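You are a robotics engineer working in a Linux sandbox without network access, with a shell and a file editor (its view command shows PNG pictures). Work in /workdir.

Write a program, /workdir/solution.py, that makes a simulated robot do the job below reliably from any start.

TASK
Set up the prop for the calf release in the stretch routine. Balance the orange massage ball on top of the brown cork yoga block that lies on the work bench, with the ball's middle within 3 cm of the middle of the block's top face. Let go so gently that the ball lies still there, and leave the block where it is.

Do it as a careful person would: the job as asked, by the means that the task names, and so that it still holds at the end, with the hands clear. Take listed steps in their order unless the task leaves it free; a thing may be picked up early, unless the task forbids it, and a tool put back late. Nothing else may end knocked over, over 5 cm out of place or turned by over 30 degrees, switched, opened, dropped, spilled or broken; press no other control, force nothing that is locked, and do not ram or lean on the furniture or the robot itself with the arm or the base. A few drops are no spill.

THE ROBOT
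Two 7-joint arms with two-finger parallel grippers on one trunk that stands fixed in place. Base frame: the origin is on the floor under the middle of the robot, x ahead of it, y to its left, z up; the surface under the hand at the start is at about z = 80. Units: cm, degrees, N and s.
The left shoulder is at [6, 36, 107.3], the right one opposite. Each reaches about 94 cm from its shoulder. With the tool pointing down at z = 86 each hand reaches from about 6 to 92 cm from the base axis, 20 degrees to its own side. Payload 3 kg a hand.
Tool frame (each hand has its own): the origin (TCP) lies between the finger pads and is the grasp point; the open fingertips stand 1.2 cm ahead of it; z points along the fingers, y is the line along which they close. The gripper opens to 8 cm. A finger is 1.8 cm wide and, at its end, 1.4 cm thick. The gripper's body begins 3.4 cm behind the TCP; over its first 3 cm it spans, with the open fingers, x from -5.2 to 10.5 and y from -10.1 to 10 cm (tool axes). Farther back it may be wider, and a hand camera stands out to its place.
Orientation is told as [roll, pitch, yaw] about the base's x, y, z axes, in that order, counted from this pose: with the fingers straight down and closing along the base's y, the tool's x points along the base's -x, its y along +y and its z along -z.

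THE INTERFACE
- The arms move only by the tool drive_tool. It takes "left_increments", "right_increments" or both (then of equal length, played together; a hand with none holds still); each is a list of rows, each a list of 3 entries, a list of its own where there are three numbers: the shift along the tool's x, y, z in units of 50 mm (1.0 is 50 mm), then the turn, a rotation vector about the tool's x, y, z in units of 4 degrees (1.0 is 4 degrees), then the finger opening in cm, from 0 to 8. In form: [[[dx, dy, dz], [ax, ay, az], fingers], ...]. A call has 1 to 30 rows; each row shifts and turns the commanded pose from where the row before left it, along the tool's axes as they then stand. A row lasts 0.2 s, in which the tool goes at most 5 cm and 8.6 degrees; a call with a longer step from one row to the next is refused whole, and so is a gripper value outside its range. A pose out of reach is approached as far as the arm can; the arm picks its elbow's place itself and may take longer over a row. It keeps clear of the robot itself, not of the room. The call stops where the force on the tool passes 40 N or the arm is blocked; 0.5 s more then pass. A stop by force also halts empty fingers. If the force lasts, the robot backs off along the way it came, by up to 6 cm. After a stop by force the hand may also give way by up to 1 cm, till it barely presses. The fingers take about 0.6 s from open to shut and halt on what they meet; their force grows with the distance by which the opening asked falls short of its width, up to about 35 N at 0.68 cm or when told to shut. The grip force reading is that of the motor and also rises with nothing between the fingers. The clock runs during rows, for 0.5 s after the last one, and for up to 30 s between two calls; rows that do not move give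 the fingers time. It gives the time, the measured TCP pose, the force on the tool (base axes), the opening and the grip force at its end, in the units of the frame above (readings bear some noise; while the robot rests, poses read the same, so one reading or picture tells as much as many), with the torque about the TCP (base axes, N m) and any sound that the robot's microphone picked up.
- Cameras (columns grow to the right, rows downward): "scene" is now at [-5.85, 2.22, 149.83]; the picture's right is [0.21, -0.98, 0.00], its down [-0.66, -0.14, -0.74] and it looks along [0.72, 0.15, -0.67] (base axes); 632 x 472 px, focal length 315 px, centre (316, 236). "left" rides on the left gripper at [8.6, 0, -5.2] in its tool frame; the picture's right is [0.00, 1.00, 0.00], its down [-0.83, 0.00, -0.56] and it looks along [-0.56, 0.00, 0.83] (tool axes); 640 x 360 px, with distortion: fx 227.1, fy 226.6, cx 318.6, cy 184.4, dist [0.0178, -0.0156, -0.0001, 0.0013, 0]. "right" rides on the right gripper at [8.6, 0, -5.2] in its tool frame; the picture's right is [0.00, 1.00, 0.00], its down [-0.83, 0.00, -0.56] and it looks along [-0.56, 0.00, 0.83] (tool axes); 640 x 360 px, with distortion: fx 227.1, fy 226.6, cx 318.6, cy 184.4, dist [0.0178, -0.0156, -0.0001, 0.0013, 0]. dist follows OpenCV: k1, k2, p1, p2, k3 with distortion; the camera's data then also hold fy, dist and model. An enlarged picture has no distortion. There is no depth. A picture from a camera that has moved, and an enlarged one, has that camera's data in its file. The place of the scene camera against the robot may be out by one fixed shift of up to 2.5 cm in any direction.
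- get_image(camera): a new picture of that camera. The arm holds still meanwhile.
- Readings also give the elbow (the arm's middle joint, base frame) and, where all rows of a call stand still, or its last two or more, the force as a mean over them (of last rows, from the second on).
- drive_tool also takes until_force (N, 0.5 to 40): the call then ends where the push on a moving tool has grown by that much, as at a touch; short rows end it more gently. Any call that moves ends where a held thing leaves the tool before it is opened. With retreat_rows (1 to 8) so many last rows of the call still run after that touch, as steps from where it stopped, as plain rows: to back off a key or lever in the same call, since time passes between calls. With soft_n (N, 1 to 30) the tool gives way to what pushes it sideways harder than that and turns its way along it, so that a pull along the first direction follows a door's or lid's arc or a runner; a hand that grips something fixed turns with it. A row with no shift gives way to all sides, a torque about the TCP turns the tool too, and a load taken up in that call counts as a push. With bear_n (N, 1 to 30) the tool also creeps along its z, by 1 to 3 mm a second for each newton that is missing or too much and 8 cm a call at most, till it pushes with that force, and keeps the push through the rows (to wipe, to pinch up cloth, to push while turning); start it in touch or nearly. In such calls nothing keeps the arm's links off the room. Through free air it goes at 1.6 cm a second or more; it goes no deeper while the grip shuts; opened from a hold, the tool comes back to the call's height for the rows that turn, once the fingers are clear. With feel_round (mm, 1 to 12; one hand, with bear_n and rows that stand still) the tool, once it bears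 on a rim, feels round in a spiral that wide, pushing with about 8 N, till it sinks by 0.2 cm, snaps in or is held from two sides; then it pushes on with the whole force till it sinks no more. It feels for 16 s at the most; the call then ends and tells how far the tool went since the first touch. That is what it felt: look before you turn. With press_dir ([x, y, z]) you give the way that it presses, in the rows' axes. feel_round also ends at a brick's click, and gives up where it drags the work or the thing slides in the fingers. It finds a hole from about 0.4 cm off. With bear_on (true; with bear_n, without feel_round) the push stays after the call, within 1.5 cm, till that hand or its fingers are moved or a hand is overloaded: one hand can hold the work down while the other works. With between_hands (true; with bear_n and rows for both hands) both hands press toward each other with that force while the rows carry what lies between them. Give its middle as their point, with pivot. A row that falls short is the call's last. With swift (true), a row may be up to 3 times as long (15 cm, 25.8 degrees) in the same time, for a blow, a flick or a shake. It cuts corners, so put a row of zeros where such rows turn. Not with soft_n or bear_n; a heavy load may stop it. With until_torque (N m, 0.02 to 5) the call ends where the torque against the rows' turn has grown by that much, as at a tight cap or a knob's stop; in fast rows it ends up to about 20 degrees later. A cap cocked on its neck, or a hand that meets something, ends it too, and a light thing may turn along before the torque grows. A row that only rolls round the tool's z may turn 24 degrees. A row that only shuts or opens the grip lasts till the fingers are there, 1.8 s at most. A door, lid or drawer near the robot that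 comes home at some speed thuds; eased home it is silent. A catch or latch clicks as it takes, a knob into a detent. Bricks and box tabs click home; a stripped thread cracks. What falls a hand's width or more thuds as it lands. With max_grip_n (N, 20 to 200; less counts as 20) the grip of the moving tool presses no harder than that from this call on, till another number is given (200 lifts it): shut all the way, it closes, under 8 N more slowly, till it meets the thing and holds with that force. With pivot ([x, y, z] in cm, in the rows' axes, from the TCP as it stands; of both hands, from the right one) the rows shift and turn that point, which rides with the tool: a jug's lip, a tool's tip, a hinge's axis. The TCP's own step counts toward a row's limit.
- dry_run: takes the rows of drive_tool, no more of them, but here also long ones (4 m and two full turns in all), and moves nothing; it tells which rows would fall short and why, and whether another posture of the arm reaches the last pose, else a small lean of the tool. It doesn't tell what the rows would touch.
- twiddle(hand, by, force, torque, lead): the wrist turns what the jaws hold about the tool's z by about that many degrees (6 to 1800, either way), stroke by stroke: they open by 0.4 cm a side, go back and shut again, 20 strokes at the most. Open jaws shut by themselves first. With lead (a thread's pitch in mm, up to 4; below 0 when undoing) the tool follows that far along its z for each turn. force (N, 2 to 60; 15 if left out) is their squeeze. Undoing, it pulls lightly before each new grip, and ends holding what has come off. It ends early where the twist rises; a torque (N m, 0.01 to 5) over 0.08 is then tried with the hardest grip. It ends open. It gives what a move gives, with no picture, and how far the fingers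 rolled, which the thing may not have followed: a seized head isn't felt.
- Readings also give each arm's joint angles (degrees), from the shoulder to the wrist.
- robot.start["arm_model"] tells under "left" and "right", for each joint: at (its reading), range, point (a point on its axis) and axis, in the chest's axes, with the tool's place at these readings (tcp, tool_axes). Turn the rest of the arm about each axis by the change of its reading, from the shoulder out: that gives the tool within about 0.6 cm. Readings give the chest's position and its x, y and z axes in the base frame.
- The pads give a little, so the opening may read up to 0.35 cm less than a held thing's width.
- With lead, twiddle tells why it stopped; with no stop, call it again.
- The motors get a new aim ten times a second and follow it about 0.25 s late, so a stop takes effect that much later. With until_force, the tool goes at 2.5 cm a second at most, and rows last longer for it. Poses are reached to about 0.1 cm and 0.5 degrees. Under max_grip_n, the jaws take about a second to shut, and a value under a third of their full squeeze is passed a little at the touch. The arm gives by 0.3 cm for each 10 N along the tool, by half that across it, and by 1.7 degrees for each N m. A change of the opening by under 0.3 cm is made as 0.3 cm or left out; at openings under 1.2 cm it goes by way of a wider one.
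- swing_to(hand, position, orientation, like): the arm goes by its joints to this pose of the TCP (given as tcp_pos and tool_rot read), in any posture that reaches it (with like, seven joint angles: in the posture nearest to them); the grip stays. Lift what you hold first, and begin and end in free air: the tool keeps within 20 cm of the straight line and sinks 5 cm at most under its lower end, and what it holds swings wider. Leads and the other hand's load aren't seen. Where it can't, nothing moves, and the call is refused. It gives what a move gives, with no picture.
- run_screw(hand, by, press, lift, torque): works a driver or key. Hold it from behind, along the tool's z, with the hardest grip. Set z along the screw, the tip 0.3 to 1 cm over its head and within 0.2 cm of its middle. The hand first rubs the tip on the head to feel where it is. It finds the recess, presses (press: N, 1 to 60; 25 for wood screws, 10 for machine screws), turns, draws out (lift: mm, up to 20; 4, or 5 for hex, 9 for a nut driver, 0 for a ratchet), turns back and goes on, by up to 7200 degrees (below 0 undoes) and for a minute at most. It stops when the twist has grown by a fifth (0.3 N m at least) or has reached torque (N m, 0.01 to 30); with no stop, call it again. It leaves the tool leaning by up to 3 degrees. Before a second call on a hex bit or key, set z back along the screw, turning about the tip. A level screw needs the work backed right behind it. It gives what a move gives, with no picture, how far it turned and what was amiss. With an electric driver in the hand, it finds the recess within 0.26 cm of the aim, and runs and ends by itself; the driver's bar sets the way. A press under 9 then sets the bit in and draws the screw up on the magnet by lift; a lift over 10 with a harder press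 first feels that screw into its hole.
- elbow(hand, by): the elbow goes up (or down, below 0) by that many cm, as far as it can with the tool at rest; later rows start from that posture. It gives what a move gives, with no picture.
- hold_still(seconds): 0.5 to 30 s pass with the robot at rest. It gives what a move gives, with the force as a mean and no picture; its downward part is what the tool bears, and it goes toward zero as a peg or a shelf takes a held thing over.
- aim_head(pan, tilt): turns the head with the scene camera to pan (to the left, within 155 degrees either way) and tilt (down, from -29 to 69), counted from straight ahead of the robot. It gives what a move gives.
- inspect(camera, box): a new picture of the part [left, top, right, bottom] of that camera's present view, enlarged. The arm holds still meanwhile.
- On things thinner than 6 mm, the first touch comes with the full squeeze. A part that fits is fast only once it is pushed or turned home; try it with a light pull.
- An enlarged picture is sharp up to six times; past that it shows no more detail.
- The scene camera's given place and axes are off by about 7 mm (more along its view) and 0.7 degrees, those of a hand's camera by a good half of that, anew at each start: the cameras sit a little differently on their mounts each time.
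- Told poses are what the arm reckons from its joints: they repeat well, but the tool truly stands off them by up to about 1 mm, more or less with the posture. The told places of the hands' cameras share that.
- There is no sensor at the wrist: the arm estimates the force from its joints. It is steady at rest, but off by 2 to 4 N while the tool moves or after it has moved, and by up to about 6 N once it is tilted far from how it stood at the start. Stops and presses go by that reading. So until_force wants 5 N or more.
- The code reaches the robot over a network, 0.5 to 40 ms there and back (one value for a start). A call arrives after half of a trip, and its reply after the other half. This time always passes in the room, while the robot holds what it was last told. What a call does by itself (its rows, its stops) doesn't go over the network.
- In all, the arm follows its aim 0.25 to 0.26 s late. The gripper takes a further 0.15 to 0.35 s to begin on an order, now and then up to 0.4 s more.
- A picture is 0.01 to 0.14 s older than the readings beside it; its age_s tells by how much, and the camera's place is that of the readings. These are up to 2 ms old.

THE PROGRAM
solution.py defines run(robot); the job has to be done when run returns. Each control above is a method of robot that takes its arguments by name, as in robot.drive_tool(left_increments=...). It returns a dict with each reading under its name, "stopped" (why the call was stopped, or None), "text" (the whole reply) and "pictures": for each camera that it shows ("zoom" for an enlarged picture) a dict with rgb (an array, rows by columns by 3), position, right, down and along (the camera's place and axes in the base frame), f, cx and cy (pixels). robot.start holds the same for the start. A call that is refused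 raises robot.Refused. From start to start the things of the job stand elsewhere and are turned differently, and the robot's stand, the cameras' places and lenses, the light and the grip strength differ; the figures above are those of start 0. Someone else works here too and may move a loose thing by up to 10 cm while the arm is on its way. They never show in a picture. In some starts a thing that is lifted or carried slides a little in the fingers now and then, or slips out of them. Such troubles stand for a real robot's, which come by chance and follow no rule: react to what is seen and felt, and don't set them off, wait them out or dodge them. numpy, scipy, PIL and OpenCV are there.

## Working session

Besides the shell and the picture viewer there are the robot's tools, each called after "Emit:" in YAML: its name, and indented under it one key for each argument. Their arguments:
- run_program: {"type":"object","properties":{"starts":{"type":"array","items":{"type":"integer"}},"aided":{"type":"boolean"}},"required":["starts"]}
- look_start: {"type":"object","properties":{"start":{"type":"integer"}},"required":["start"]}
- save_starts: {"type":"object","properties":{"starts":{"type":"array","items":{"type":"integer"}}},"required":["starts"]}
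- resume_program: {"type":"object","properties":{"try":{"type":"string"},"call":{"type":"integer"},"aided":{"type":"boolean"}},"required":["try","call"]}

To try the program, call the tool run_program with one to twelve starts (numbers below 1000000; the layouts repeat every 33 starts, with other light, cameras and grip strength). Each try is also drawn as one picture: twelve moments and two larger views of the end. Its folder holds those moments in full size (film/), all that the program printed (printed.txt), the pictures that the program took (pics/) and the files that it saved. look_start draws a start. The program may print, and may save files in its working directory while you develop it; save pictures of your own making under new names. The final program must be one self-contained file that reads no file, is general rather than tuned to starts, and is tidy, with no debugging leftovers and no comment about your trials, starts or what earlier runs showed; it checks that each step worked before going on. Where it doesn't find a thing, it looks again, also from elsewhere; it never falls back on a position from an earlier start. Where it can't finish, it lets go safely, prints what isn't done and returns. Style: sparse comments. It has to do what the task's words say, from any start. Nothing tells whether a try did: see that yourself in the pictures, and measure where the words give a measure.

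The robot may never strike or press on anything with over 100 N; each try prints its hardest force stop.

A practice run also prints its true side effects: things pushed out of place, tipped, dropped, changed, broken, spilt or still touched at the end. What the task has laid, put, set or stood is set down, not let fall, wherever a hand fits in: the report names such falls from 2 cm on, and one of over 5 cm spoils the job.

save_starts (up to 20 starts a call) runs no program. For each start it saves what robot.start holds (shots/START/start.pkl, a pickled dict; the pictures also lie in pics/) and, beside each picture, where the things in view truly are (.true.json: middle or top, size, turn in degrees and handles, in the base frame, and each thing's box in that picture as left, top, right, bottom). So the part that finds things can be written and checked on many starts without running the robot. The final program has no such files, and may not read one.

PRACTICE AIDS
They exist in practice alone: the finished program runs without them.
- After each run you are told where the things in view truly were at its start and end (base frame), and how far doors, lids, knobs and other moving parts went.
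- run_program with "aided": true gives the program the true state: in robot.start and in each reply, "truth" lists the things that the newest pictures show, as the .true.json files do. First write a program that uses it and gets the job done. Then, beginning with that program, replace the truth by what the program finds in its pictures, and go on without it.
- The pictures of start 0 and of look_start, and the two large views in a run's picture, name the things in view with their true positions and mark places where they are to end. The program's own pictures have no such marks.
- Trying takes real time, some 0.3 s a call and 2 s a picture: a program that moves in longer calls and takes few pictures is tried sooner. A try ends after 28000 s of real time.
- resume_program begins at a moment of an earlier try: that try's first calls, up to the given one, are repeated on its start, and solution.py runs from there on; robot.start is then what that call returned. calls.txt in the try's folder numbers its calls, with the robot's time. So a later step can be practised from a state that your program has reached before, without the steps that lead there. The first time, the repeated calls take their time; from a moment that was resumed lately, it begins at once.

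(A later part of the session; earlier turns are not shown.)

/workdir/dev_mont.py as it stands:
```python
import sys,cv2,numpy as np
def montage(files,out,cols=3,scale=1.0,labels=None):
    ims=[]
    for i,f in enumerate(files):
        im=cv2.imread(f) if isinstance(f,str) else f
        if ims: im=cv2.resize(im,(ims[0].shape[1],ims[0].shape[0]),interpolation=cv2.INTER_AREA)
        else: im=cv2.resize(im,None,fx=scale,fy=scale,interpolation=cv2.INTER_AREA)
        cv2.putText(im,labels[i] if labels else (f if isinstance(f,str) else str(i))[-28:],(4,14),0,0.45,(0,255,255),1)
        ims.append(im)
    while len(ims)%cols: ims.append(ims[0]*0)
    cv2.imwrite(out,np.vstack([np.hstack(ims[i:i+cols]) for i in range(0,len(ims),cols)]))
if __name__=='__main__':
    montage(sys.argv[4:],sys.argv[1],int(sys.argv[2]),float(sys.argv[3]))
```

View /workdir/pics/m1.jpg

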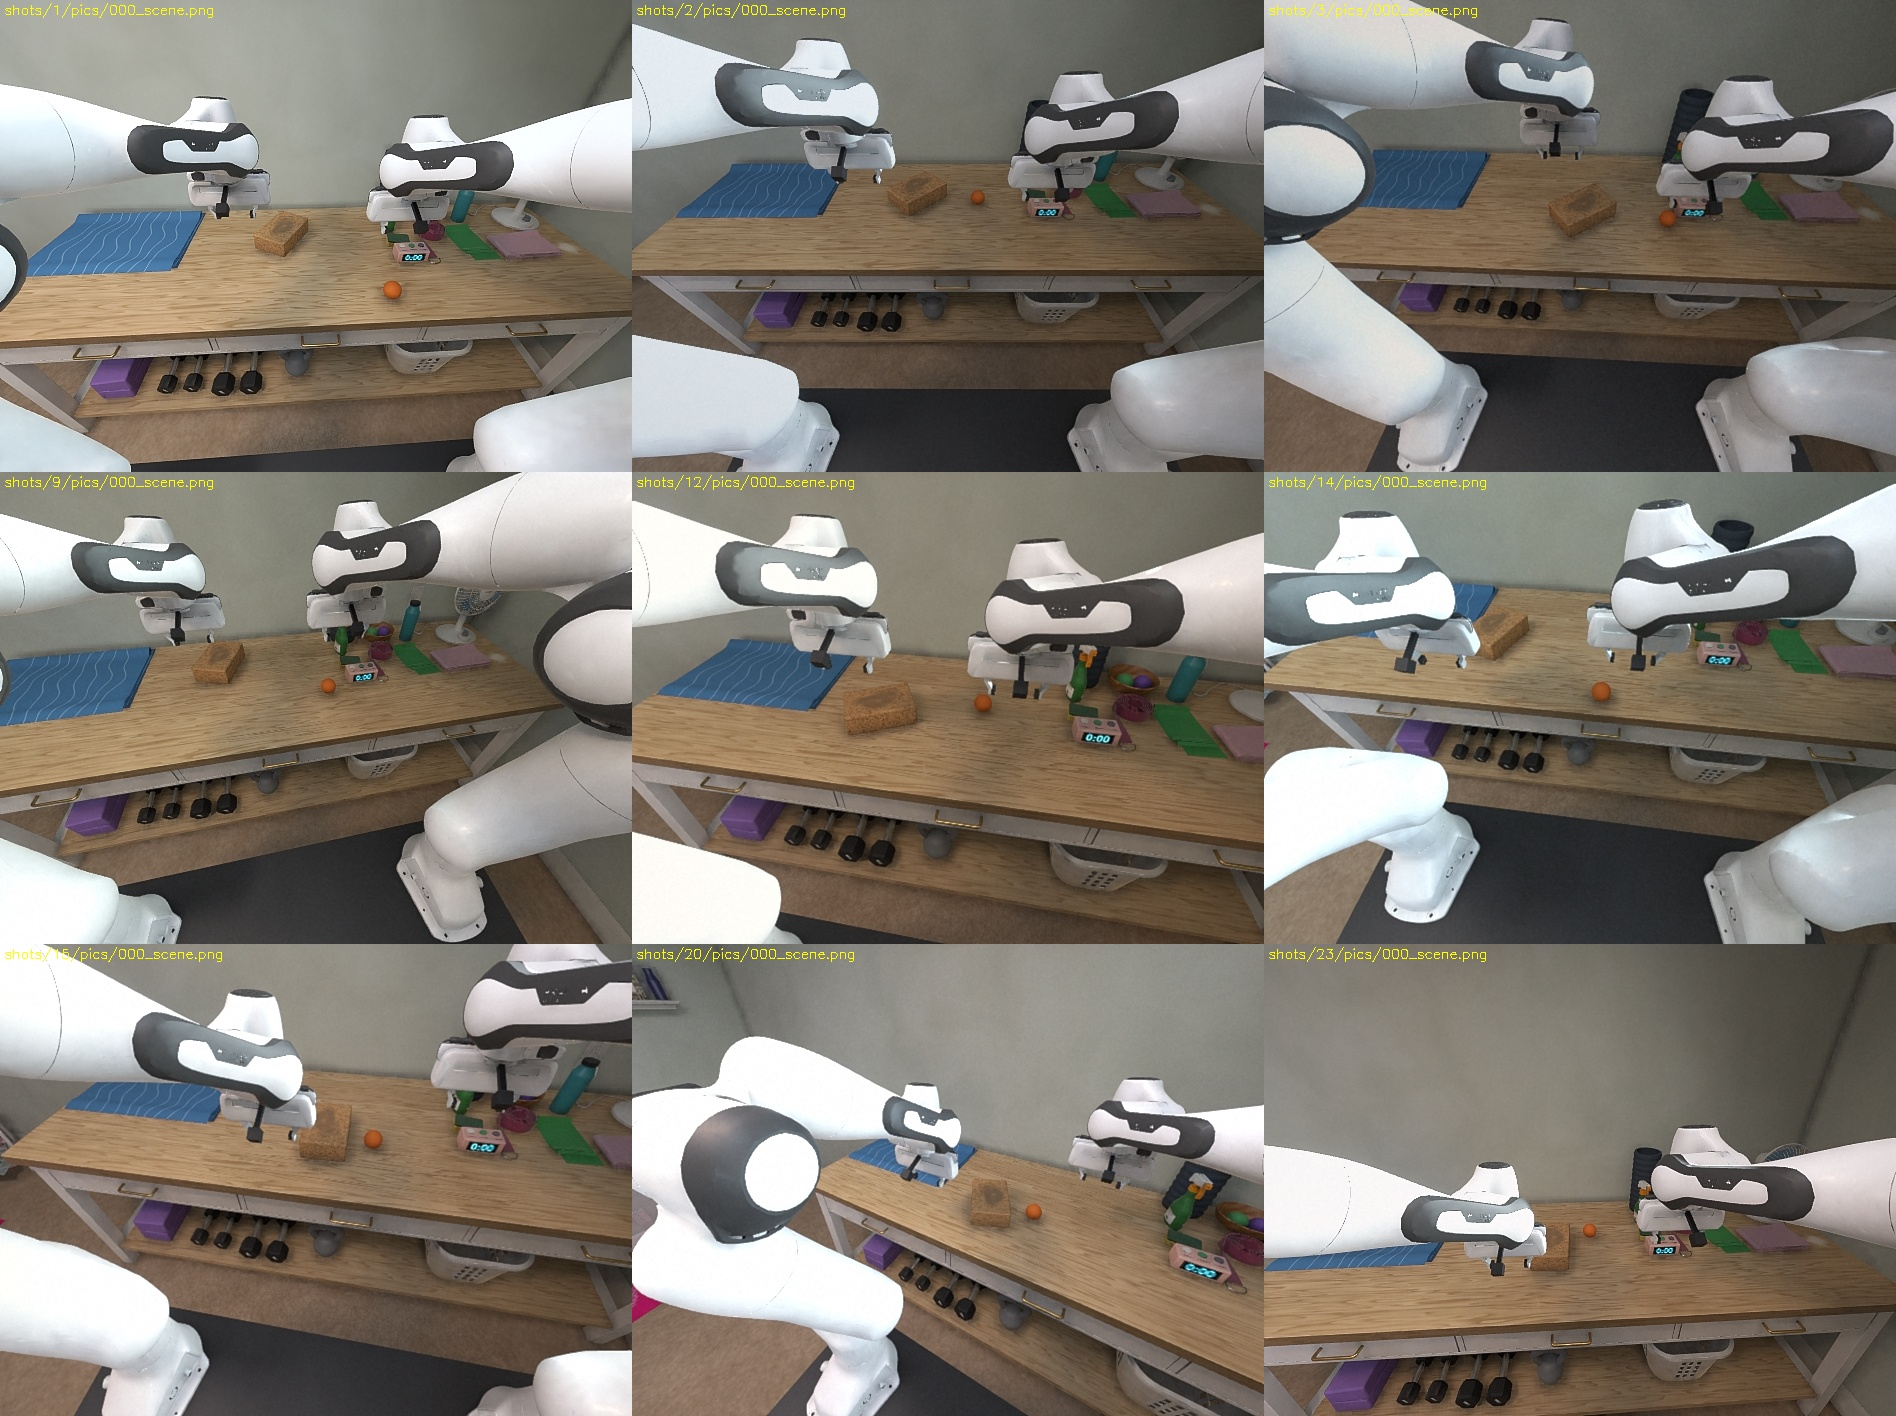

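View /workdir/pics/m2.jpg

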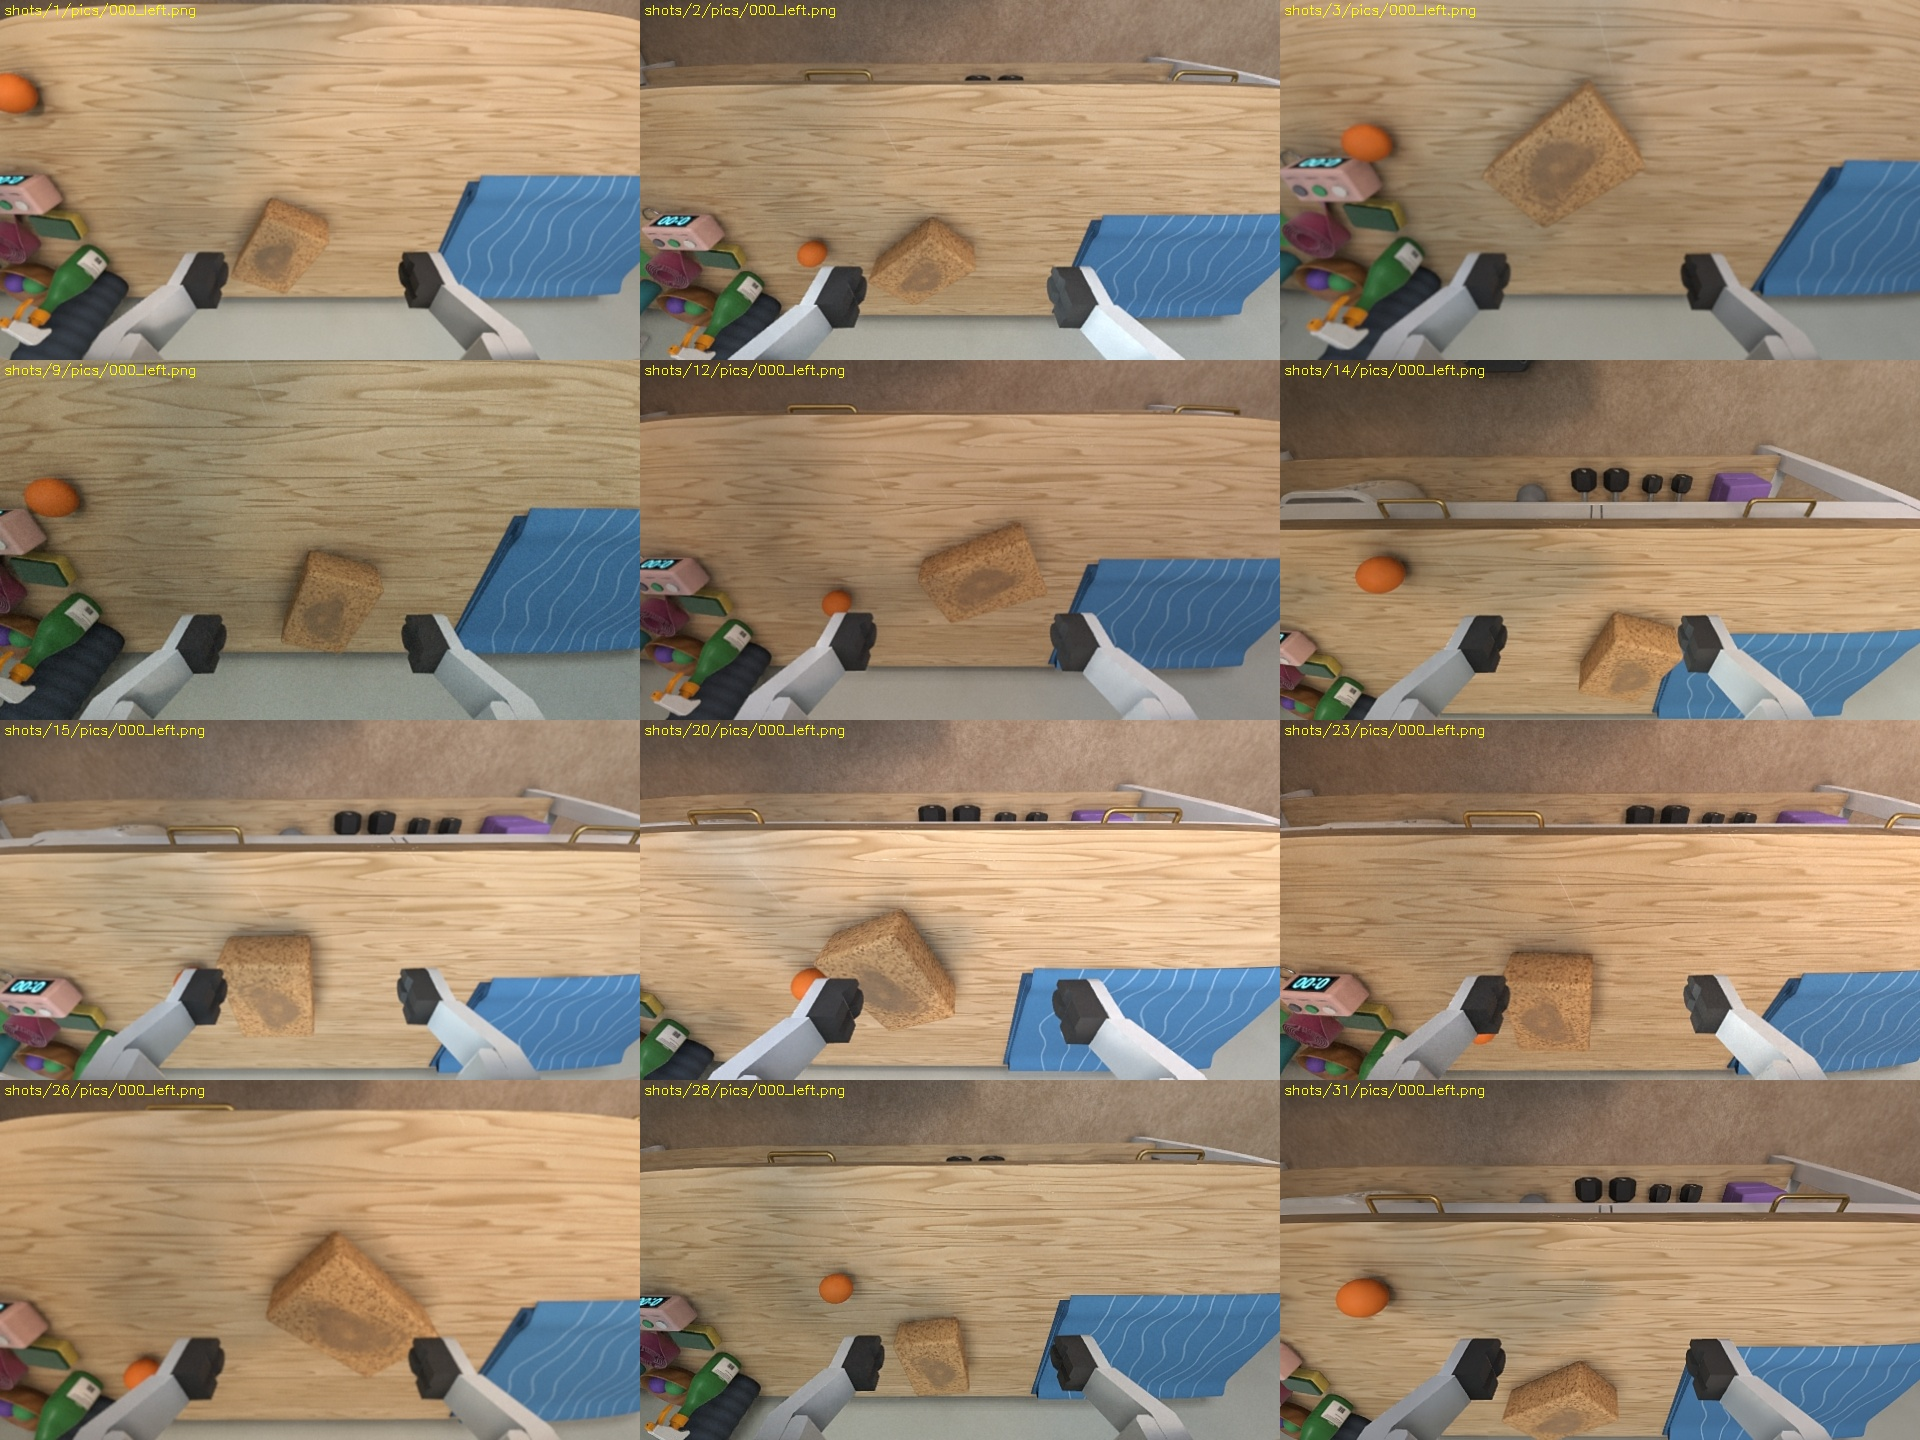

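```bash
cd /workdir; cat > dev_base.py <<'E'
import numpy as np, cv2, pickle
from scipy.spatial.transform import Rotation as Rot
DOWN = np.diag([-1.0, 1.0, -1.0])
SH = {'left': np.array([6, 36, 107.3]), 'right': np.array([6, -36, 107.3])}
def pose(r, h):
    return np.array(r[h+'_tcp_pos'], float), Rot.from_euler('xyz', r[h+'_tool_rot'], degrees=True).as_matrix() @ DOWN
def orient(az, tilt, spin):
    return Rot.from_euler('ZYZ', [az, -tilt, spin], degrees=True).as_matrix() @ DOWN
def rows_to(p, R, q, S, grip, step=4.0, turn=8.0):
    w = Rot.from_matrix(R.T @ S).as_rotvec()
    n = max(1, int(np.ceil(max(np.linalg.norm(q-p)/step, np.degrees(np.linalg.norm(w))/turn))))
    rows = []
    for i in range(n):
        Ri = R @ Rot.from_rotvec(w*i/n).as_matrix()
        rows.append([(Ri.T @ (q-p)/n/5).tolist(), (np.degrees(w)/n/4).tolist(), grip])
    return rows
class B:
    def __init__(s, robot):
        s.robot = robot; s.r = robot.start; s.g = {'left': 8.0, 'right': 8.0}
    def drive(s, h, rows, **k):
        for i in range(0, len(rows), 30):
            s.r = s.robot.drive_tool(**{h+'_increments': rows[i:i+30]}, **k)
            if s.r['stopped']: print('STOPPED', s.r['stopped']); break
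        return s.r
    def go(s, h, q, S=None, step=4.0, turn=8.0, **k):
        p, R = pose(s.r, h); q = np.array(q, float)
        S = R if S is None else S
        s.drive(h, rows_to(p, R, q, S, s.g[h], step, turn), **k)
        p, R = pose(s.r, h)
        print('t', s.r['time'], 'go', h, q.round(2), 'err', (p-q).round(2), round(np.degrees(Rot.from_matrix(R.T@S).magnitude()), 2), 'F', s.r[h+'_ft_force'], 'J', s.r[h+'_joint angles'], 'w', s.r[h+'_gripper_width'])
    def grip(s, h, g, n=1, **k):
        s.g[h] = g
        s.drive(h, [[[0,0,0],[0,0,0],g]]*n, **k)
        print('t', s.r['time'], 'grip', g, s.r[h+'_gripper_width'], s.r[h+'_grasp_force'], s.r[h+'_ft_force'], s.r[h+'_tcp_pos'])
    def dry(s, h, q, S):
        p, R = pose(s.r, h)
        return s.robot.dry_run(**{h+'_increments': rows_to(p, R, np.array(q, float), S, s.g[h], 10, 20)})
    def truth(s, name, r=None):
        t = (r or s.r).get('truth')
        if isinstance(t, dict): t = t.get('things', t)
        for x in t or []:
            if x['name'] == name: return x
E
cat dev_base.py > solution.py; cat >> solution.py <<'E'
def run(robot):
    b = B(robot)
    print(robot.start['truth'])
    h = 'left'
    b.go(h, [55, 30, 112], orient(0, 0, 0))
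    print(b.r.keys(), b.r['pictures'].keys()); print(b.r['text'])
    for sp in (90, -90):
        d = b.dry(h, [55, 30, 112], orient(0, 0, sp)); print(sp, {k: v for k, v in d.items() if k != 'pictures'})
    b.go(h, [55, 30, 112], orient(0, 0, -90))
    b.go(h, [55, 30, 112], orient(0, 0, -178))
    b.go(h, [70, 30, 112], orient(0, 34, -180))
    r = robot.get_image(camera='left'); print(r.keys(), r['text'])
    for x in (92, 95, 97, 98, 99):
        for t in (45, 55):
            d = b.dry(h, [x, 36, 91], orient(0, t, 180)); print(x, t, d['text'])
    az = -20
    u = np.array([np.cos(np.radians(az)), np.sin(np.radians(az)), 0])
    for d in (80, 86, 90, 91, 92, 93, 94, 90, 80):
        b.go(h, SH[h]*[1,1,0] + u*d + [0,0,93], orient(az, 55, 180))
    r = robot.inspect(camera='scene', box=[200, 80, 400, 230]); print(r['text'], {k: (v if k != 'rgb' else v.shape) for k, v in r['pictures']['zoom'].items()})
    r = robot.inspect(camera='left', box=[200, 80, 400, 280]); print(r['text'], {k: (v if k != 'rgb' else v.shape) for k, v in r['pictures']['zoom'].items()})
    r = robot.aim_head(pan=0, tilt=40); print(r['pictures'].keys(), r['time'])
E
```

```text
(no output)
```

Emit:
run_program:
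  starts: [0]
  aided: true

```text
start 0: the program ran to its end; ended at 21 s after 29 calls; force stops 0; side effects: none; picture: runs/003_start0/film.png
truly, at the start (base frame, cm): massage ball middle [65.5, -16.5, 83.1], turned 137.0 degrees; yoga block middle [84.5, 32.7, 83.8], turned -138.0 degrees; add key middle [78.1, -30.5, 85.9], slid to -0.0 (shut 0.0, open 0.2); start key middle [78.1, -34.5, 85.9], slid to -0.0 (shut 0.0, open 0.2); hold timer middle [77.5, -34.5, 82.9], turned -90.0 degrees; clear key middle [78.1, -38.5, 85.9], slid to -0.0 (shut 0.0, open 0.2); strap ring middle [74.7, -44.5, 80.2], turned 0.0 degrees; sponge middle [87.5, -32.5, 81.6]; mat spray trigger middle [96.0, -31.9, 98.0], turned to -0.0 degrees (shut 0.0, open 20.0)
truly, at the end (base frame, cm): massage ball middle [65.5, -16.5, 83.1], turned 137.0 degrees; yoga block middle [84.5, 32.7, 83.8], turned -138.0 degrees; add key middle [78.1, -30.5, 85.9], slid to -0.0 (shut 0.0, open 0.2); middle bench drawer middle [70.0, 5.0, 66.8], slid to 0.0 (shut 0.0, open 36.0); start key middle [78.1, -34.5, 85.9], slid to -0.0 (shut 0.0, open 0.2); hold timer middle [77.5, -34.5, 82.9], turned -90.0 degrees; clear key middle [78.1, -38.5, 85.9], slid to -0.0 (shut 0.0, open 0.2); strap ring middle [74.7, -44.5, 80.2], turned 0.0 degrees; sponge middle [87.5, -32.5, 81.6]; mat spray trigger middle [96.0, -31.9, 98.0], turned to -0.0 degrees (shut 0.0, open 20.0); mat spray middle [99.0, -31.5, 91.2], turned 8.0 degrees
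truly, parts that move: add key slides from 0 (shut) to 2 (open) mm: -0 at the start, -0 to -0 on the way, -0 at the end; start key slides from 0 (shut) to 2 (open) mm: -0 at the start, -0 to -0 on the way, -0 at the end; clear key slides from 0 (shut) to 2 (open) mm: -0 at the start, -0 to -0 on the way, -0 at the end; mat spray trigger turns from 0 (shut) to 20 (open) degrees: -0 at the start, -0 to -0 on the way, -0 at the end; middle bench drawer slides from 0 (shut) to 360 (open) mm: 0 at the start, 0 to 0 on the way, 0 at the end
1.6, -10.8, 124.1, -2.5, 67.1, -169.3] w 8.02
t 8.7 go left [ 70.  30. 112.] err [ 0.02  0.12 -0.03] 0.4 F [1.8, -1.3, 1.7] J [17.1, 1.2, -11.9, 122.4, -7.5, 22.6, -168.4] w 8.02
dict_keys(['stopped', 'text', 'taken', 'truth', 'pictures']) taken
92 45 every row is in reach
92 55 every row is in reach
95 45 every row is in reach
95 55 every row is in reach
97 45 every row is in reach
97 55 every row is in reach
98 45 every row is in reach
98 55 every row is in reach
99 45 left hand would fall short: row 4 (row 4: the arm is stretched; short by 0.8 cm and 0.0 degrees; no clear posture reaches the last pose from here)
99 55 every row is in reach
t 11.8 go left [81.18  8.64 93.  ] err [-0.07  0.01  0.07] 0.23 F [3.3, -0.5, 5.0] J [21.8, 45.6, -4.2, 97.4, -9.0, -18.3, -169.5] w 8.02
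t 13.4 go left [86.81  6.59 93.  ] err [ 0.04 -0.15  0.05] 0.21 F [2.8, -0.4, 4.9] J [19.7, 55.6, -1.7, 78.1, -11.1, -9.1, -168.6] w 8.02
t 14.2 go left [90.57  5.22 93.  ] err [-0.06 -0.06  0.13] 0.32 F [2.7, -1.6, 3.5] J [18.6, 64.2, 1.5, 61.6, -6.4, -0.4, -175.1] w 8.02
t 15.0 go left [91.51  4.88 93.  ] err [ 0.06  0.08 -0.14] 0.24 F [2.9, -1.3, 5.1] J [18.5, 67.7, 1.7, 55.5, -6.7, 1.8, -175.4] w 8.02
t 15.9 go left [92.45  4.53 93.  ] err [-0.01  0.04  0.06] 0.4 F [3.0, -1.2, 4.0] J [18.2, 71.2, 2.8, 48.8, -6.6, 4.8, -176.0] w 8.02
t 16.6 go left [93.39  4.19 93.  ] err [-0.09 -0.02  0.03] 0.23 F [2.8, -1.2, 4.6] J [18.5, 77.1, 3.2, 37.8, -6.5, 10.3, -176.8] w 8.02
t 17.3 go left [94.33  3.85 93.  ] err [-0.73  0.29 -0.01] 0.49 F [2.6, -0.7, 4.8] J [18.9, 81.0, 2.8, 30.6, -6.3, 13.6, -176.5] w 8.02
t 18.4 go left [90.57  5.22 93.  ] err [-0.01 -0.09 -0.05] 0.22 F [3.1, -2.2, 5.2] J [16.8, 64.8, 3.1, 60.7, -15.6, -0.5, -168.0] w 8.02
t 19.6 go left [81.18  8.64 93.  ] err [0.04 0.12 0.04] 0.19 F [3.1, -1.3, 4.3] J [23.4, 46.0, -7.9, 96.7, -16.4, -18.4, -161.0] w 8.02
3.15 times; it has an f, cx and cy of its own {'position': array([ -5.87,   2.22, 149.83]), 'right': array([ 0.2059, -0.9786,  0.    ]), 'down': array([-0.6603, -0.1389, -0.738 ]), 'along': array([ 0.7222,  0.1519, -0.6748]), 'f': 989.9, 'cx': 366.3, 'cy': 490.9, 'age_s': 0.029, 'rgb': (472, 632, 3)}
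1.79 times; it has an f, cx and cy of its own {'position': array([ 81.84,   8.59, 103.16]), 'right': array([-0.3434, -0.9392,  0.0021]), 'down': array([-0.8778,  0.3201, -0.3563]), 'along': array([ 0.334 , -0.1241, -0.9344]), 'f': 407.4, 'cx': 353.3, 'cy': 186.9, 'age_s': 0.023, 'rgb': (358, 640, 3)}
dict_keys([]) 20.8
```

```bash
cd /workdir; head -c 5500 runs/003_start0/printed.txt | tail -c 4000; ls runs/003_start0 runs/003_start0/*/; head -c 600 runs/003_start0/calls.txt
```

```text
, 'left_tool_rot', 'left_ft_force', 'left_moment', 'left_gripper_width', 'left_grasp_force', 'left_joint angles', 'left_elbow', 'right_tcp_pos', 'right_tool_rot', 'right_ft_force', 'right_moment', 'right_gripper_width', 'right_grasp_force', 'right_joint angles', 'right_elbow', "left joints allow a turn about the tool's z of", 'chest position', 'chest axes', 'head pan, tilt', 'truth', 'pictures']) dict_keys([])
time: 1.1
left_tcp_pos: [54.99, 30.02, 112.0]
left_tool_rot: [-0.1, 0.1, 0.0]
left_ft_force: [0.5, 0.8, 1.0]
left_moment: [-0.02, 0.31, 0.16]
left_gripper_width: 8.02
left_grasp_force: 0.0
left_joint angles: [4.4, -11.1, 2.3, 123.8, 0.6, 67.4, 6.5]
left_elbow: [8.0, 35.49, 139.9]
right_tcp_pos: [58.98, -22.54, 105.34]
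right_tool_rot: [0.0, -0.1, 0.0]
right_ft_force: [0.2, -0.4, 0.1]
right_moment: [-0.03, 0.09, 0.14]
right_gripper_width: 8.02
right_grasp_force: 0.1
right_joint angles: [10.0, 0.8, 4.4, 120.2, -0.1, 58.8, 14.4]
right_elbow: [14.4, -33.9, 138.8]
left joints allow a turn about the tool's z of: [220.0, -110.0]
chest position: [-0.01, -0.02, 107.3]
chest axes: [[1.0, 0.0, 0.0001], [0.0, 1.0, 0.0001], [-0.0001, -0.0001, 1.0]]
head pan, tilt: [11.9, 42.4]
90 {'stopped': None, 'text': 'every row is in reach', 'every row is in reach': '', 'truth': [{'name': 'massage ball', 'centre': [65.5, -16.5, 83.1], 'size': [6.3, 6.3, 6.3], 'yaw': 137.0, 'tilt': 0, 'foot_top_z': [80.0, 86.3]}, {'name': 'yoga block', 'centre': [84.5, 32.7, 83.8], 'size': [22.8, 15.2, 7.6], 'yaw': -138.0, 'tilt': 0, 'foot_top_z': [80.0, 87.6]}, {'name': 'add key', 'centre': [78.1, -30.5, 85.9], 'moves': 'slides', 'axis': [0.0, 0.0, -1.0], 'now': -0.0, 'shut_open': [0.0, 0.2]}, {'name': 'start key', 'centre': [78.1, -34.5, 85.9], 'moves': 'slides', 'axis': [0.0, 0.0, -1.0], 'now': -0.0, 'shut_open': [0.0, 0.2]}, {'name': 'hold timer', 'centre': [77.5, -34.5, 82.9], 'size': [13.0, 7.0, 5.8], 'yaw': -90.0, 'tilt': 0, 'foot_top_z': [80.0, 85.8]}, {'name': 'clear key', 'centre': [78.1, -38.5, 85.9], 'moves': 'slides', 'axis': [0.0, 0.0, -1.0], 'now': -0.0, 'shut_open': [0.0, 0.2]}, {'name': 'strap ring', 'centre': [74.7, -44.5, 80.2], 'size': [3.7, 5.3, 0.6], 'yaw': 0.0, 'tilt': 0, 'foot_top_z': [79.9, 80.5]}, {'name': 'sponge', 'centre': [87.5, -32.5, 81.6], 'corners': [[85.3, -27.6, 80.3], [83.8, -36.4, 80.3], [89.7, -37.4, 81.7], [91.2, -28.6, 82.9]], 'top_z': 83.2}, {'name': 'mat spray trigger', 'centre': [96.0, -31.9, 98.0], 'handles': [[95.3, -32.0, 97.5]], 'moves': 'turns', 'axis': [0.14, -0.99, 0.0], 'pivot':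 [96.4, -31.9, 100.3], 'now': -0.0, 'shut_open': [0.0, 20.0]}]}
-90 {'stopped': None, 'text': 'every row is in reach', 'every row is in reach': '', 'truth': [{'name': 'massage ball', 'centre': [65.5, -16.5, 83.1], 'size': [6.3, 6.3, 6.3], 'yaw': 137.0, 'tilt': 0, 'foot_top_z': [80.0, 86.3]}, {'name': 'yoga block', 'centre': [84.5, 32.7, 83.8], 'size': [22.8, 15.2, 7.6], 'yaw': -138.0, 'tilt': 0, 'foot_top_z': [80.0, 87.6]}, {'name': 'add key', 'centre': [78.1, -30.5, 85.9], 'moves': 'slides', 'axis': [0.0, 0.0, -1.0], 'now': -0.0, 'shut_open': [0.0, 0.2]}, {'name': 'start key', 'centre': [78.1, -34.5, 85.9], 'moves': 'slides', 'axis': [0.0, 0.0, -1.0], 'now': -0.0, 'shut_open': [0.0, 0.2]}, {'name': 'hold timer', 'centre': [77.5, -34.5, 82.9], 'size': [13.0, 7.0, 5.8], 'yaw': -90.0, 'tilt': 0, 'foot_top_z': [80.0, 85.8]}, {'name': 'clear key', 'centre': [78.1, -38.5, 85.9], 'moves': 'slides', 'axis': [0.0, 0.0, -1.0], 'now': -0.0, 'shut_open': [0.0, 0.2]}, {'name': 'strap ring', 'centre': [74.7, -44.5, 80.2], 'size': [3.7, 5.3, 0.6], 'yaw': 0.0, 'tilt': 0, 'foot_top_z': [79.9, 80.5]}, {'name': 'sponge', 'centre': [87.5, -32.5, 81.6], 'corners': [[85.3, -27.6, 80.3], [83.8, -36.4, 80.3], [89.7, -37.4, 81.7], [91.2, -28.6, 82.9]], 'top_z': 83.2}, {'name': 'mat spray trigger', 'centre': [96.0, -31.9, 98.0], 'handles': [[95.3, -32.0, 97.5]], 'moves': 'turns', 'axis': [0.14, -0.99, 0.0], 'pivot': [96.4, -31.9, 100.3], 'now': -0.0, 'shut_open': runs/003_start0:
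calls.txt
film
film.png
pics
printed.txt
solution.py

runs/003_start0/film/:
00_0s.png
01_0s.png
02_7s.png
03_7s.png
04_7s.png
05_13s.png
06_13s.png
07_20s.png
08_20s.png
09_20s.png
10_21s.png
11_21s.png

runs/003_start0/pics/:
000_left.json
000_left.png
000_right.json
000_right.png
000_scene.json
000_scene.png
008_left.json
008_left.png
030_zoom.json
030_zoom.png
031_zoom.json
031_zoom.png
1 1.1 s drive_tool
2 1.2 s dry_run
3 1.2 s dry_run
4 4.1 s drive_tool
5 7.0 s drive_tool
6 8.7 s drive_tool
7 8.7 s get_image
8 8.7 s dry_run
9 8.7 s dry_run
10 8.8 s dry_run
11 8.8 s dry_run
12 8.8 s dry_run
13 8.8 s dry_run
14 8.8 s dry_run
15 8.8 s dry_run
16 8.9 s dry_run
17 8.9 s dry_run
18 11.8 s drive_tool
19 13.4 s drive_tool
20 14.2 s drive_tool
21 15.0 s drive_tool
22 15.9 s drive_tool
23 16.6 s drive_tool
24 17.3 s drive_tool
25 18.4 s drive_tool
26 19.6 s drive_tool
27 19.6 s inspect
28 19.7 s inspect
29 20.8 s aim_head
```

View /workdir/runs/003_start0/film.png

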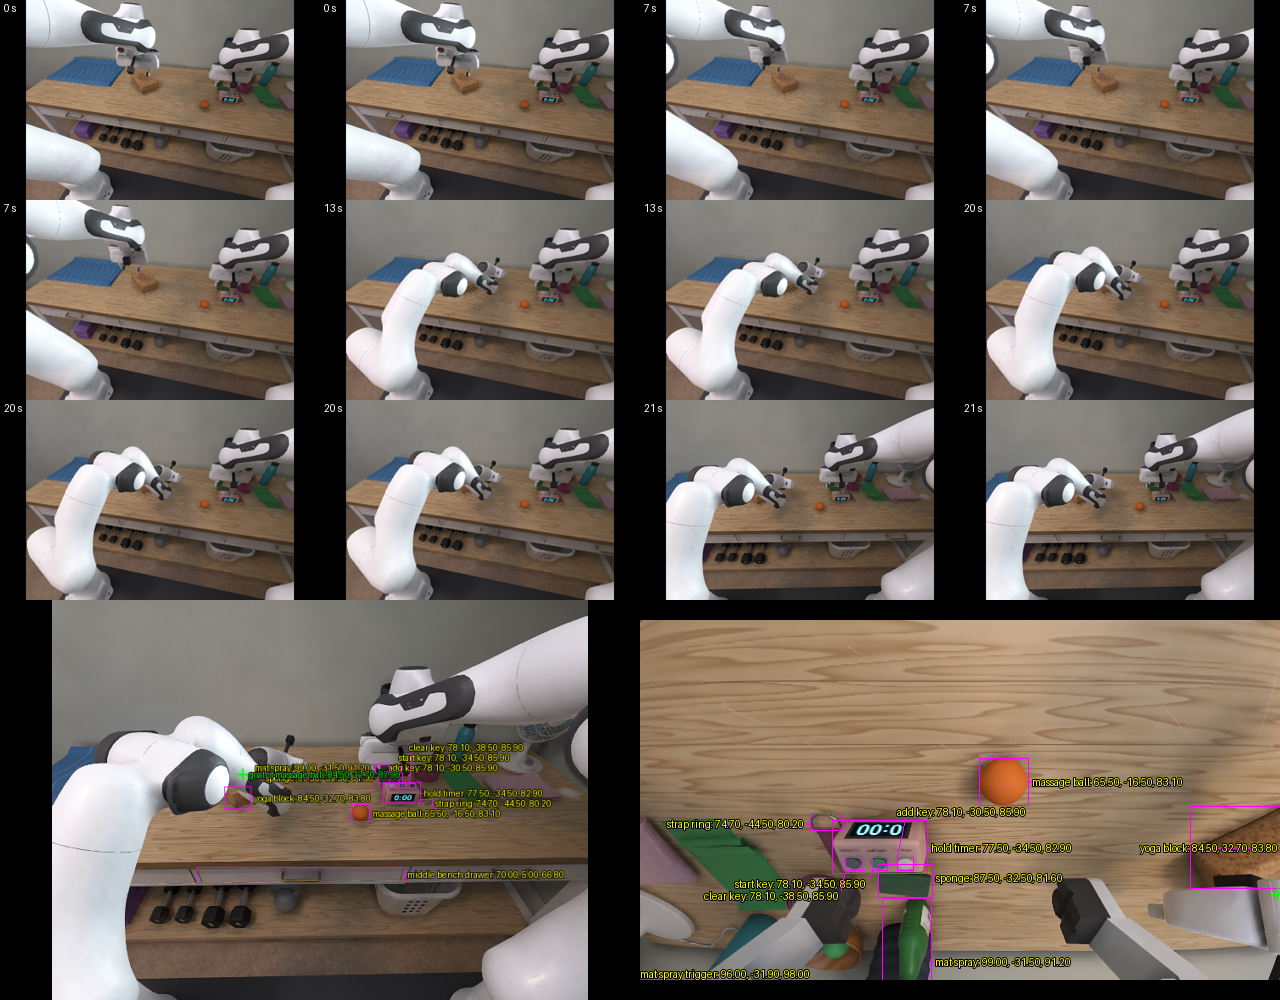

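```bash
cd /workdir; cat dev_base.py > solution.py; cat >> solution.py <<'E'
def azim(h, p): return np.degrees(np.arctan2(p[1]-SH[h][1], p[0]-SH[h][0]))
def run(robot):
    b = B(robot)
    h = 'left'
    bl = lambda: np.array(b.truth('massage ball')['centre'])
    b.go('right', [45, -45, 112])
    b.go(h, [55, 25, 112], orient(0, 0, -90))
    b.go(h, [55, 20, 112], orient(0, 0, -178))
    c = bl(); S = orient(azim(h, c), 25, 180)
    b.go(h, c+[0,0,25], S); robot.get_image(camera=h)
    b.go(h, c-S[:,2]*9, S); robot.get_image(camera=h)
    c = bl(); print(c)
    b.go(h, c-S[:,2]*7, S)
    b.go(h, c, S, step=1.5); robot.get_image(camera=h)
    b.grip(h, 0); print(bl()); robot.get_image(camera=h); robot.get_image(camera='right')
    b.go(h, c+[0,0,13], S, step=2); print(bl())
    k = np.array(b.truth('yoga block')['centre']); S = orient(azim(h, k), 25, 180)
    t = np.array([k[0], k[1], 87.6+3.15])
    b.go(h, t+[-12,0,6], S, step=2); robot.get_image(camera=h); print(bl())
    b.go(h, t+[0,0,6], S, step=2); robot.get_image(camera=h); robot.get_image(camera='scene'); print(bl())
    b.go(h, t+[0,0,1], S, step=1); print(bl())
    for i in range(16):
        p, R = pose(b.r, h)
        b.drive(h, [[(R.T@[0,0,-0.1]/5).tolist(), [0,0,0], 0]] + [[[0,0,0],[0,0,0],0]]*2)
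        print(b.r[h+'_tcp_pos'], b.r[h+'_ft_force'], b.r[h+'_moment'], bl())
        if i == 0: f0 = b.r[h+'_ft_force'][2]
        if b.r[h+'_ft_force'][2] > f0+5: break
    for g in (6.0, 6.3, 6.6, 7, 8):
        b.grip(h, g, 2); print(bl())
    for i in range(3):
        b.r = robot.hold_still(seconds=1); print(bl(), b.r[h+'_ft_force'])
    p, R = pose(b.r, h)
    b.go(h, p-S[:,2]*8, step=1); robot.get_image(camera=h)
    for i in range(3):
        b.r = robot.hold_still(seconds=3); print(b.truth('massage ball'))
    print(b.r['text'])
E
```

```text
(no output)
```

Emit:
run_program:
  starts: [0]
  aided: true

```text
start 0: the program ran to its end; ended at 69 s after 49 calls; force stops 0; side effects: none; picture: runs/004_start0/film.png
truly, at the start (base frame, cm): massage ball middle [65.5, -16.5, 83.1], turned 137.0 degrees; yoga block middle [84.5, 32.7, 83.8], turned -138.0 degrees; add key middle [78.1, -30.5, 85.9], slid to -0.0 (shut 0.0, open 0.2); start key middle [78.1, -34.5, 85.9], slid to -0.0 (shut 0.0, open 0.2); hold timer middle [77.5, -34.5, 82.9], turned -90.0 degrees; clear key middle [78.1, -38.5, 85.9], slid to -0.0 (shut 0.0, open 0.2); strap ring middle [74.7, -44.5, 80.2], turned 0.0 degrees; sponge middle [87.5, -32.5, 81.6]; mat spray trigger middle [96.0, -31.9, 98.0], turned to -0.0 degrees (shut 0.0, open 20.0)
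truly, at the end (base frame, cm): massage ball middle [84.8, 32.7, 90.7], turned 176.0 degrees; yoga block middle [84.5, 32.7, 83.8], turned -138.0 degrees; clear key middle [78.1, -38.5, 85.9], slid to -0.0 (shut 0.0, open 0.2); middle bench drawer middle [70.0, 5.0, 66.8], slid to 0.0 (shut 0.0, open 36.0); start key middle [78.1, -34.5, 85.9], slid to -0.0 (shut 0.0, open 0.2); strap ring middle [74.7, -44.5, 80.2], turned 0.0 degrees; add key middle [78.1, -30.5, 85.9], slid to -0.0 (shut 0.0, open 0.2); hold timer middle [77.5, -34.5, 82.9], turned -90.0 degrees
truly, parts that move: add key slides from 0 (shut) to 2 (open) mm: -0 at the start, -0 to -0 on the way, -0 at the end; start key slides from 0 (shut) to 2 (open) mm: -0 at the start, -0 to -0 on the way, -0 at the end; clear key slides from 0 (shut) to 2 (open) mm: -0 at the start, -0 to -0 on the way, -0 at the end; mat spray trigger turns from 0 (shut) to 20 (open) degrees: -0 at the start, -0 to -0 on the way, -0 at the end; middle bench drawer slides from 0 (shut) to 360 (open) mm: 0 at the start, 0 to 0 on the way, 0 at the end
32.7 91.1]
[84.62, 32.65, 90.88] [1.4, -1.4, 2.1] [0.34, 0.33, 0.15] [84.7 32.7 91. ]
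[84.63, 32.65, 90.83] [1.2, -0.7, 2.5] [0.28, 0.32, 0.12] [84.7 32.7 90.9]
[84.64, 32.64, 90.7] [0.3, -0.9, 1.0] [0.28, 0.24, 0.18] [84.7 32.7 90.7]
[84.65, 32.64, 90.66] [0.6, -1.2, 0.8] [0.3, 0.29, 0.15] [84.7 32.7 90.7]
[84.64, 32.63, 90.47] [2.9, 0.5, 2.0] [0.12, 0.6, 0.18] [84.7 32.7 90.5]
[84.65, 32.63, 90.43] [2.7, -0.3, 2.1] [0.19, 0.59, 0.21] [84.8 32.7 90.5]
[84.65, 32.63, 90.43] [2.5, -0.1, 3.2] [0.18, 0.59, 0.2] [84.8 32.7 90.5]
[84.65, 32.63, 90.43] [3.0, 0.0, 5.9] [0.18, 0.59, 0.21] [84.8 32.7 90.5]
[84.64, 32.63, 90.43] [2.3, -0.1, 7.2] [0.19, 0.59, 0.21] [84.8 32.7 90.5]
t 47.4 grip 6.0 6.12 4.6 [3.1, -0.5, 4.3] [84.65, 32.62, 90.44]
[84.8 32.7 90.7]
t 48.3 grip 6.3 6.12 4.6 [3.1, -0.5, 4.3] [84.65, 32.62, 90.44]
[84.8 32.7 90.7]
t 49.5 grip 6.6 6.61 0.0 [2.7, -0.6, 3.8] [84.64, 32.62, 90.43]
[84.8 32.7 90.7]
t 50.9 grip 7 7.03 0.1 [2.9, -0.6, 3.8] [84.64, 32.63, 90.43]
[84.8 32.7 90.7]
t 52.2 grip 8 8.02 0.1 [2.8, -0.5, 3.9] [84.64, 32.62, 90.43]
[84.8 32.7 90.7]
[84.8 32.7 90.7] [2.9, -0.4, 3.9]
[84.8 32.7 90.7] [2.7, -0.6, 3.9]
[84.8 32.7 90.7] [2.8, -0.4, 3.9]
t 58.9 go left [81.26 32.76 97.68] err [-0.04  0.08 -0.39] 0.1 F [1.4, -1.2, 2.0] J [6.1, 31.4, -4.0, 97.6, 3.9, 26.2, -182.5] w 8.02
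{'name': 'massage ball', 'centre': [84.8, 32.7, 90.7], 'size': [6.3, 6.3, 6.3], 'yaw': 176.0, 'tilt': 0, 'foot_top_z': [87.6, 93.9]}
{'name': 'massage ball', 'centre': [84.8, 32.7, 90.7], 'size': [6.3, 6.3, 6.3], 'yaw': 176.0, 'tilt': 0, 'foot_top_z': [87.6, 93.9]}
{'name': 'massage ball', 'centre': [84.8, 32.7, 90.7], 'size': [6.3, 6.3, 6.3], 'yaw': 176.0, 'tilt': 0, 'foot_top_z': [87.6, 93.9]}
time: 69.5
left_tcp_pos: [81.22, 32.84, 97.32]
left_tool_rot: [-0.1, 25.0, 177.5]
left_ft_force: [1.4, -0.9, 3.2]
left_mean force: [1.32, -1.01, 3.09]
left_moment: [0.34, 0.53, 0.04]
left_gripper_width: 8.02
left_grasp_force: 0.1
left_joint angles: [6.1, 31.4, -4.0, 97.5, 3.9, 26.2, -182.5]
left_elbow: [29.41, 34.1, 130.0]
right_tcp_pos: [44.99, -44.95, 111.99]
right_tool_rot: [0.0, -0.1, 0.0]
right_ft_force: [-0.4, 2.2, -0.6]
right_mean force: [-0.42, 1.96, -0.66]
right_moment: [-0.31, 0.04, -0.04]
right_gripper_width: 8.02
right_grasp_force: 0.2
right_joint angles: [-1.6, -28.5, -9.9, 139.5, -5.1, 68.7, -8.4]
right_elbow: [-2.0, -37.22, 138.91]
chest position: [0.0, -0.01, 107.3]
chest axes: [[1.0, 0.0, 0.0], [0.0, 1.0, 0.0], [0.0, 0.0, 1.0]]
head pan, tilt: [11.9, 42.4]
```

```bash
cd /workdir; head -32 runs/004_start0/printed.txt | cut -c1-200; ls runs/004_start0/pics/*.png; python3 dev_mont.py pics/m1.jpg 3 0.9 $(ls runs/004_start0/pics/*.png | tail -n +4)
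```

```text
t 1.9 go right [ 45. -45. 112.] err [-0.07  0.03 -0.03] 0.14 F [-0.1, 0.3, 0.6] J [-1.6, -28.7, -10.1, 139.6, -5.0, 68.6, -8.6] w 8.02
t 4.9 go left [ 55.  25. 112.] err [-0.07 -0.02  0.06] 0.33 F [-0.2, -0.2, 2.3] J [16.0, -9.7, -3.2, 122.1, -0.6, 67.8, -77.0] w 8.02
t 7.6 go left [ 55.  20. 112.] err [ 0.08 -0.04  0.02] 0.32 F [1.6, 1.8, 0.8] J [23.5, -7.5, -5.1, 119.9, -0.7, 67.2, -159.3] w 8.02
t 10.2 go left [ 65.5 -16.5 108.1] err [0.05 0.   0.03] 0.18 F [1.7, -1.8, 4.0] J [36.2, 32.6, 6.7, 79.0, -4.9, 43.8, -177.6] w 8.02
t 11.9 go left [ 62.65 -13.98  91.26] err [-0.01  0.06  0.08] 0.2 F [2.4, 0.4, 2.5] J [36.9, 37.3, 4.8, 97.6, -6.6, 20.2, -175.7] w 8.02
[ 65.5 -16.5  83.1]
t 12.7 go left [ 63.28 -14.54  89.44] err [ 0.07  0.   -0.03] 0.2 F [2.5, -0.7, 3.0] J [36.9, 40.7, 4.8, 94.7, -7.1, 19.6, -175.4] w 8.02
t 14.2 go left [ 65.5 -16.5  83.1] err [-0.06 -0.03  0.01] 0.09 F [1.8, -0.8, 3.2] J [37.3, 52.4, 4.7, 83.7, -8.5, 19.2, -174.6] w 8.02
t 16.0 grip 0 5.7 34.6 [2.5, -0.4, 3.6] [65.46, -16.47, 83.0]
[ 65.5 -16.5  83.1]
t 18.0 go left [ 65.5 -16.5  96.1] err [ 0.06 -0.04 -0.02] 0.22 F [2.1, 0.7, 0.8] J [36.2, 39.8, 6.4, 85.1, -7.0, 30.5, -175.9] w 5.7
[ 65.6 -16.6  96.2]
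t 23.5 go left [72.5  32.7  96.75] err [-0.2   0.03  0.2 ] 0.1 F [1.2, -1.7, 1.8] J [9.3, 18.2, -6.3, 119.4, 4.5, 17.5, -182.7] w 5.7
[72.4 32.7 97. ]
t 25.5 go left [84.5  32.7  96.75] err [-0.06  0.03  0.12] 0.1 F [0.0, -1.7, 1.6] J [7.1, 37.5, -5.6, 88.0, 6.0, 29.7, -183.6] w 5.7
[84.5 32.8 96.9]
t 27.3 go left [84.5  32.7  91.75] err [ 0.1   0.01 -0.06] 0.1 F [0.4, -1.2, 2.3] J [6.2, 42.2, -4.4, 88.2, 5.7, 24.8, -183.5] w 5.7
[84.7 32.7 91.8]
[84.61, 32.61, 91.65] [1.5, -0.1, 1.9] [0.3, 0.25, 0.02] [84.7 32.6 91.7]
[84.62, 32.62, 91.49] [2.0, 0.6, 2.0] [0.26, 0.32, 0.0] [84.7 32.6 91.6]
[84.63, 32.62, 91.45] [2.1, 1.0, 2.0] [0.21, 0.32, -0.09] [84.7 32.6 91.5]
[84.64, 32.61, 91.29] [1.4, -1.0, 1.6] [0.42, 0.27, 0.07] [84.7 32.6 91.3]
[84.65, 32.61, 91.25] [1.4, -0.8, 1.2] [0.43, 0.27, 0.09] [84.7 32.7 91.3]
[84.65, 32.61, 91.09] [1.3, -1.2, 1.3] [0.38, 0.23, 0.19] [84.8 32.7 91.1]
[84.66, 32.61, 91.04] [1.3, -1.1, 1.1] [0.36, 0.24, 0.17] [84.8 32.7 91.1]
[84.62, 32.65, 90.88] [1.4, -1.4, 2.1] [0.34, 0.33, 0.15] [84.7 32.7 91. ]
[84.63, 32.65, 90.83] [1.2, -0.7, 2.5] [0.28, 0.32, 0.12] [84.7 32.7 90.9]
[84.64, 32.64, 90.7] [0.3, -0.9, 1.0] [0.28, 0.24, 0.18] [84.7 32.7 90.7]
[84.65, 32.64, 90.66] [0.6, -1.2, 0.8] [0.3, 0.29, 0.15] [84.7 32.7 90.7]
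[84.64, 32.63, 90.47] [2.9, 0.5, 2.0] [0.12, 0.6, 0.18] [84.7 32.7 90.5]
[84.65, 32.63, 90.43] [2.7, -0.3, 2.1] [0.19, 0.59, 0.21] [84.8 32.7 90.5]
[84.65, 32.63, 90.43] [2.5, -0.1, 3.2] [0.18, 0.59, 0.2] [84.8 32.7 90.5]
runs/004_start0/pics/000_left.png
runs/004_start0/pics/000_right.png
runs/004_start0/pics/000_scene.png
runs/004_start0/pics/006_left.png
runs/004_start0/pics/008_left.png
runs/004_start0/pics/012_left.png
runs/004_start0/pics/014_left.png
runs/004_start0/pics/015_right.png
runs/004_start0/pics/020_left.png
runs/004_start0/pics/022_left.png
runs/004_start0/pics/023_scene.png
runs/004_start0/pics/056_left.png
```

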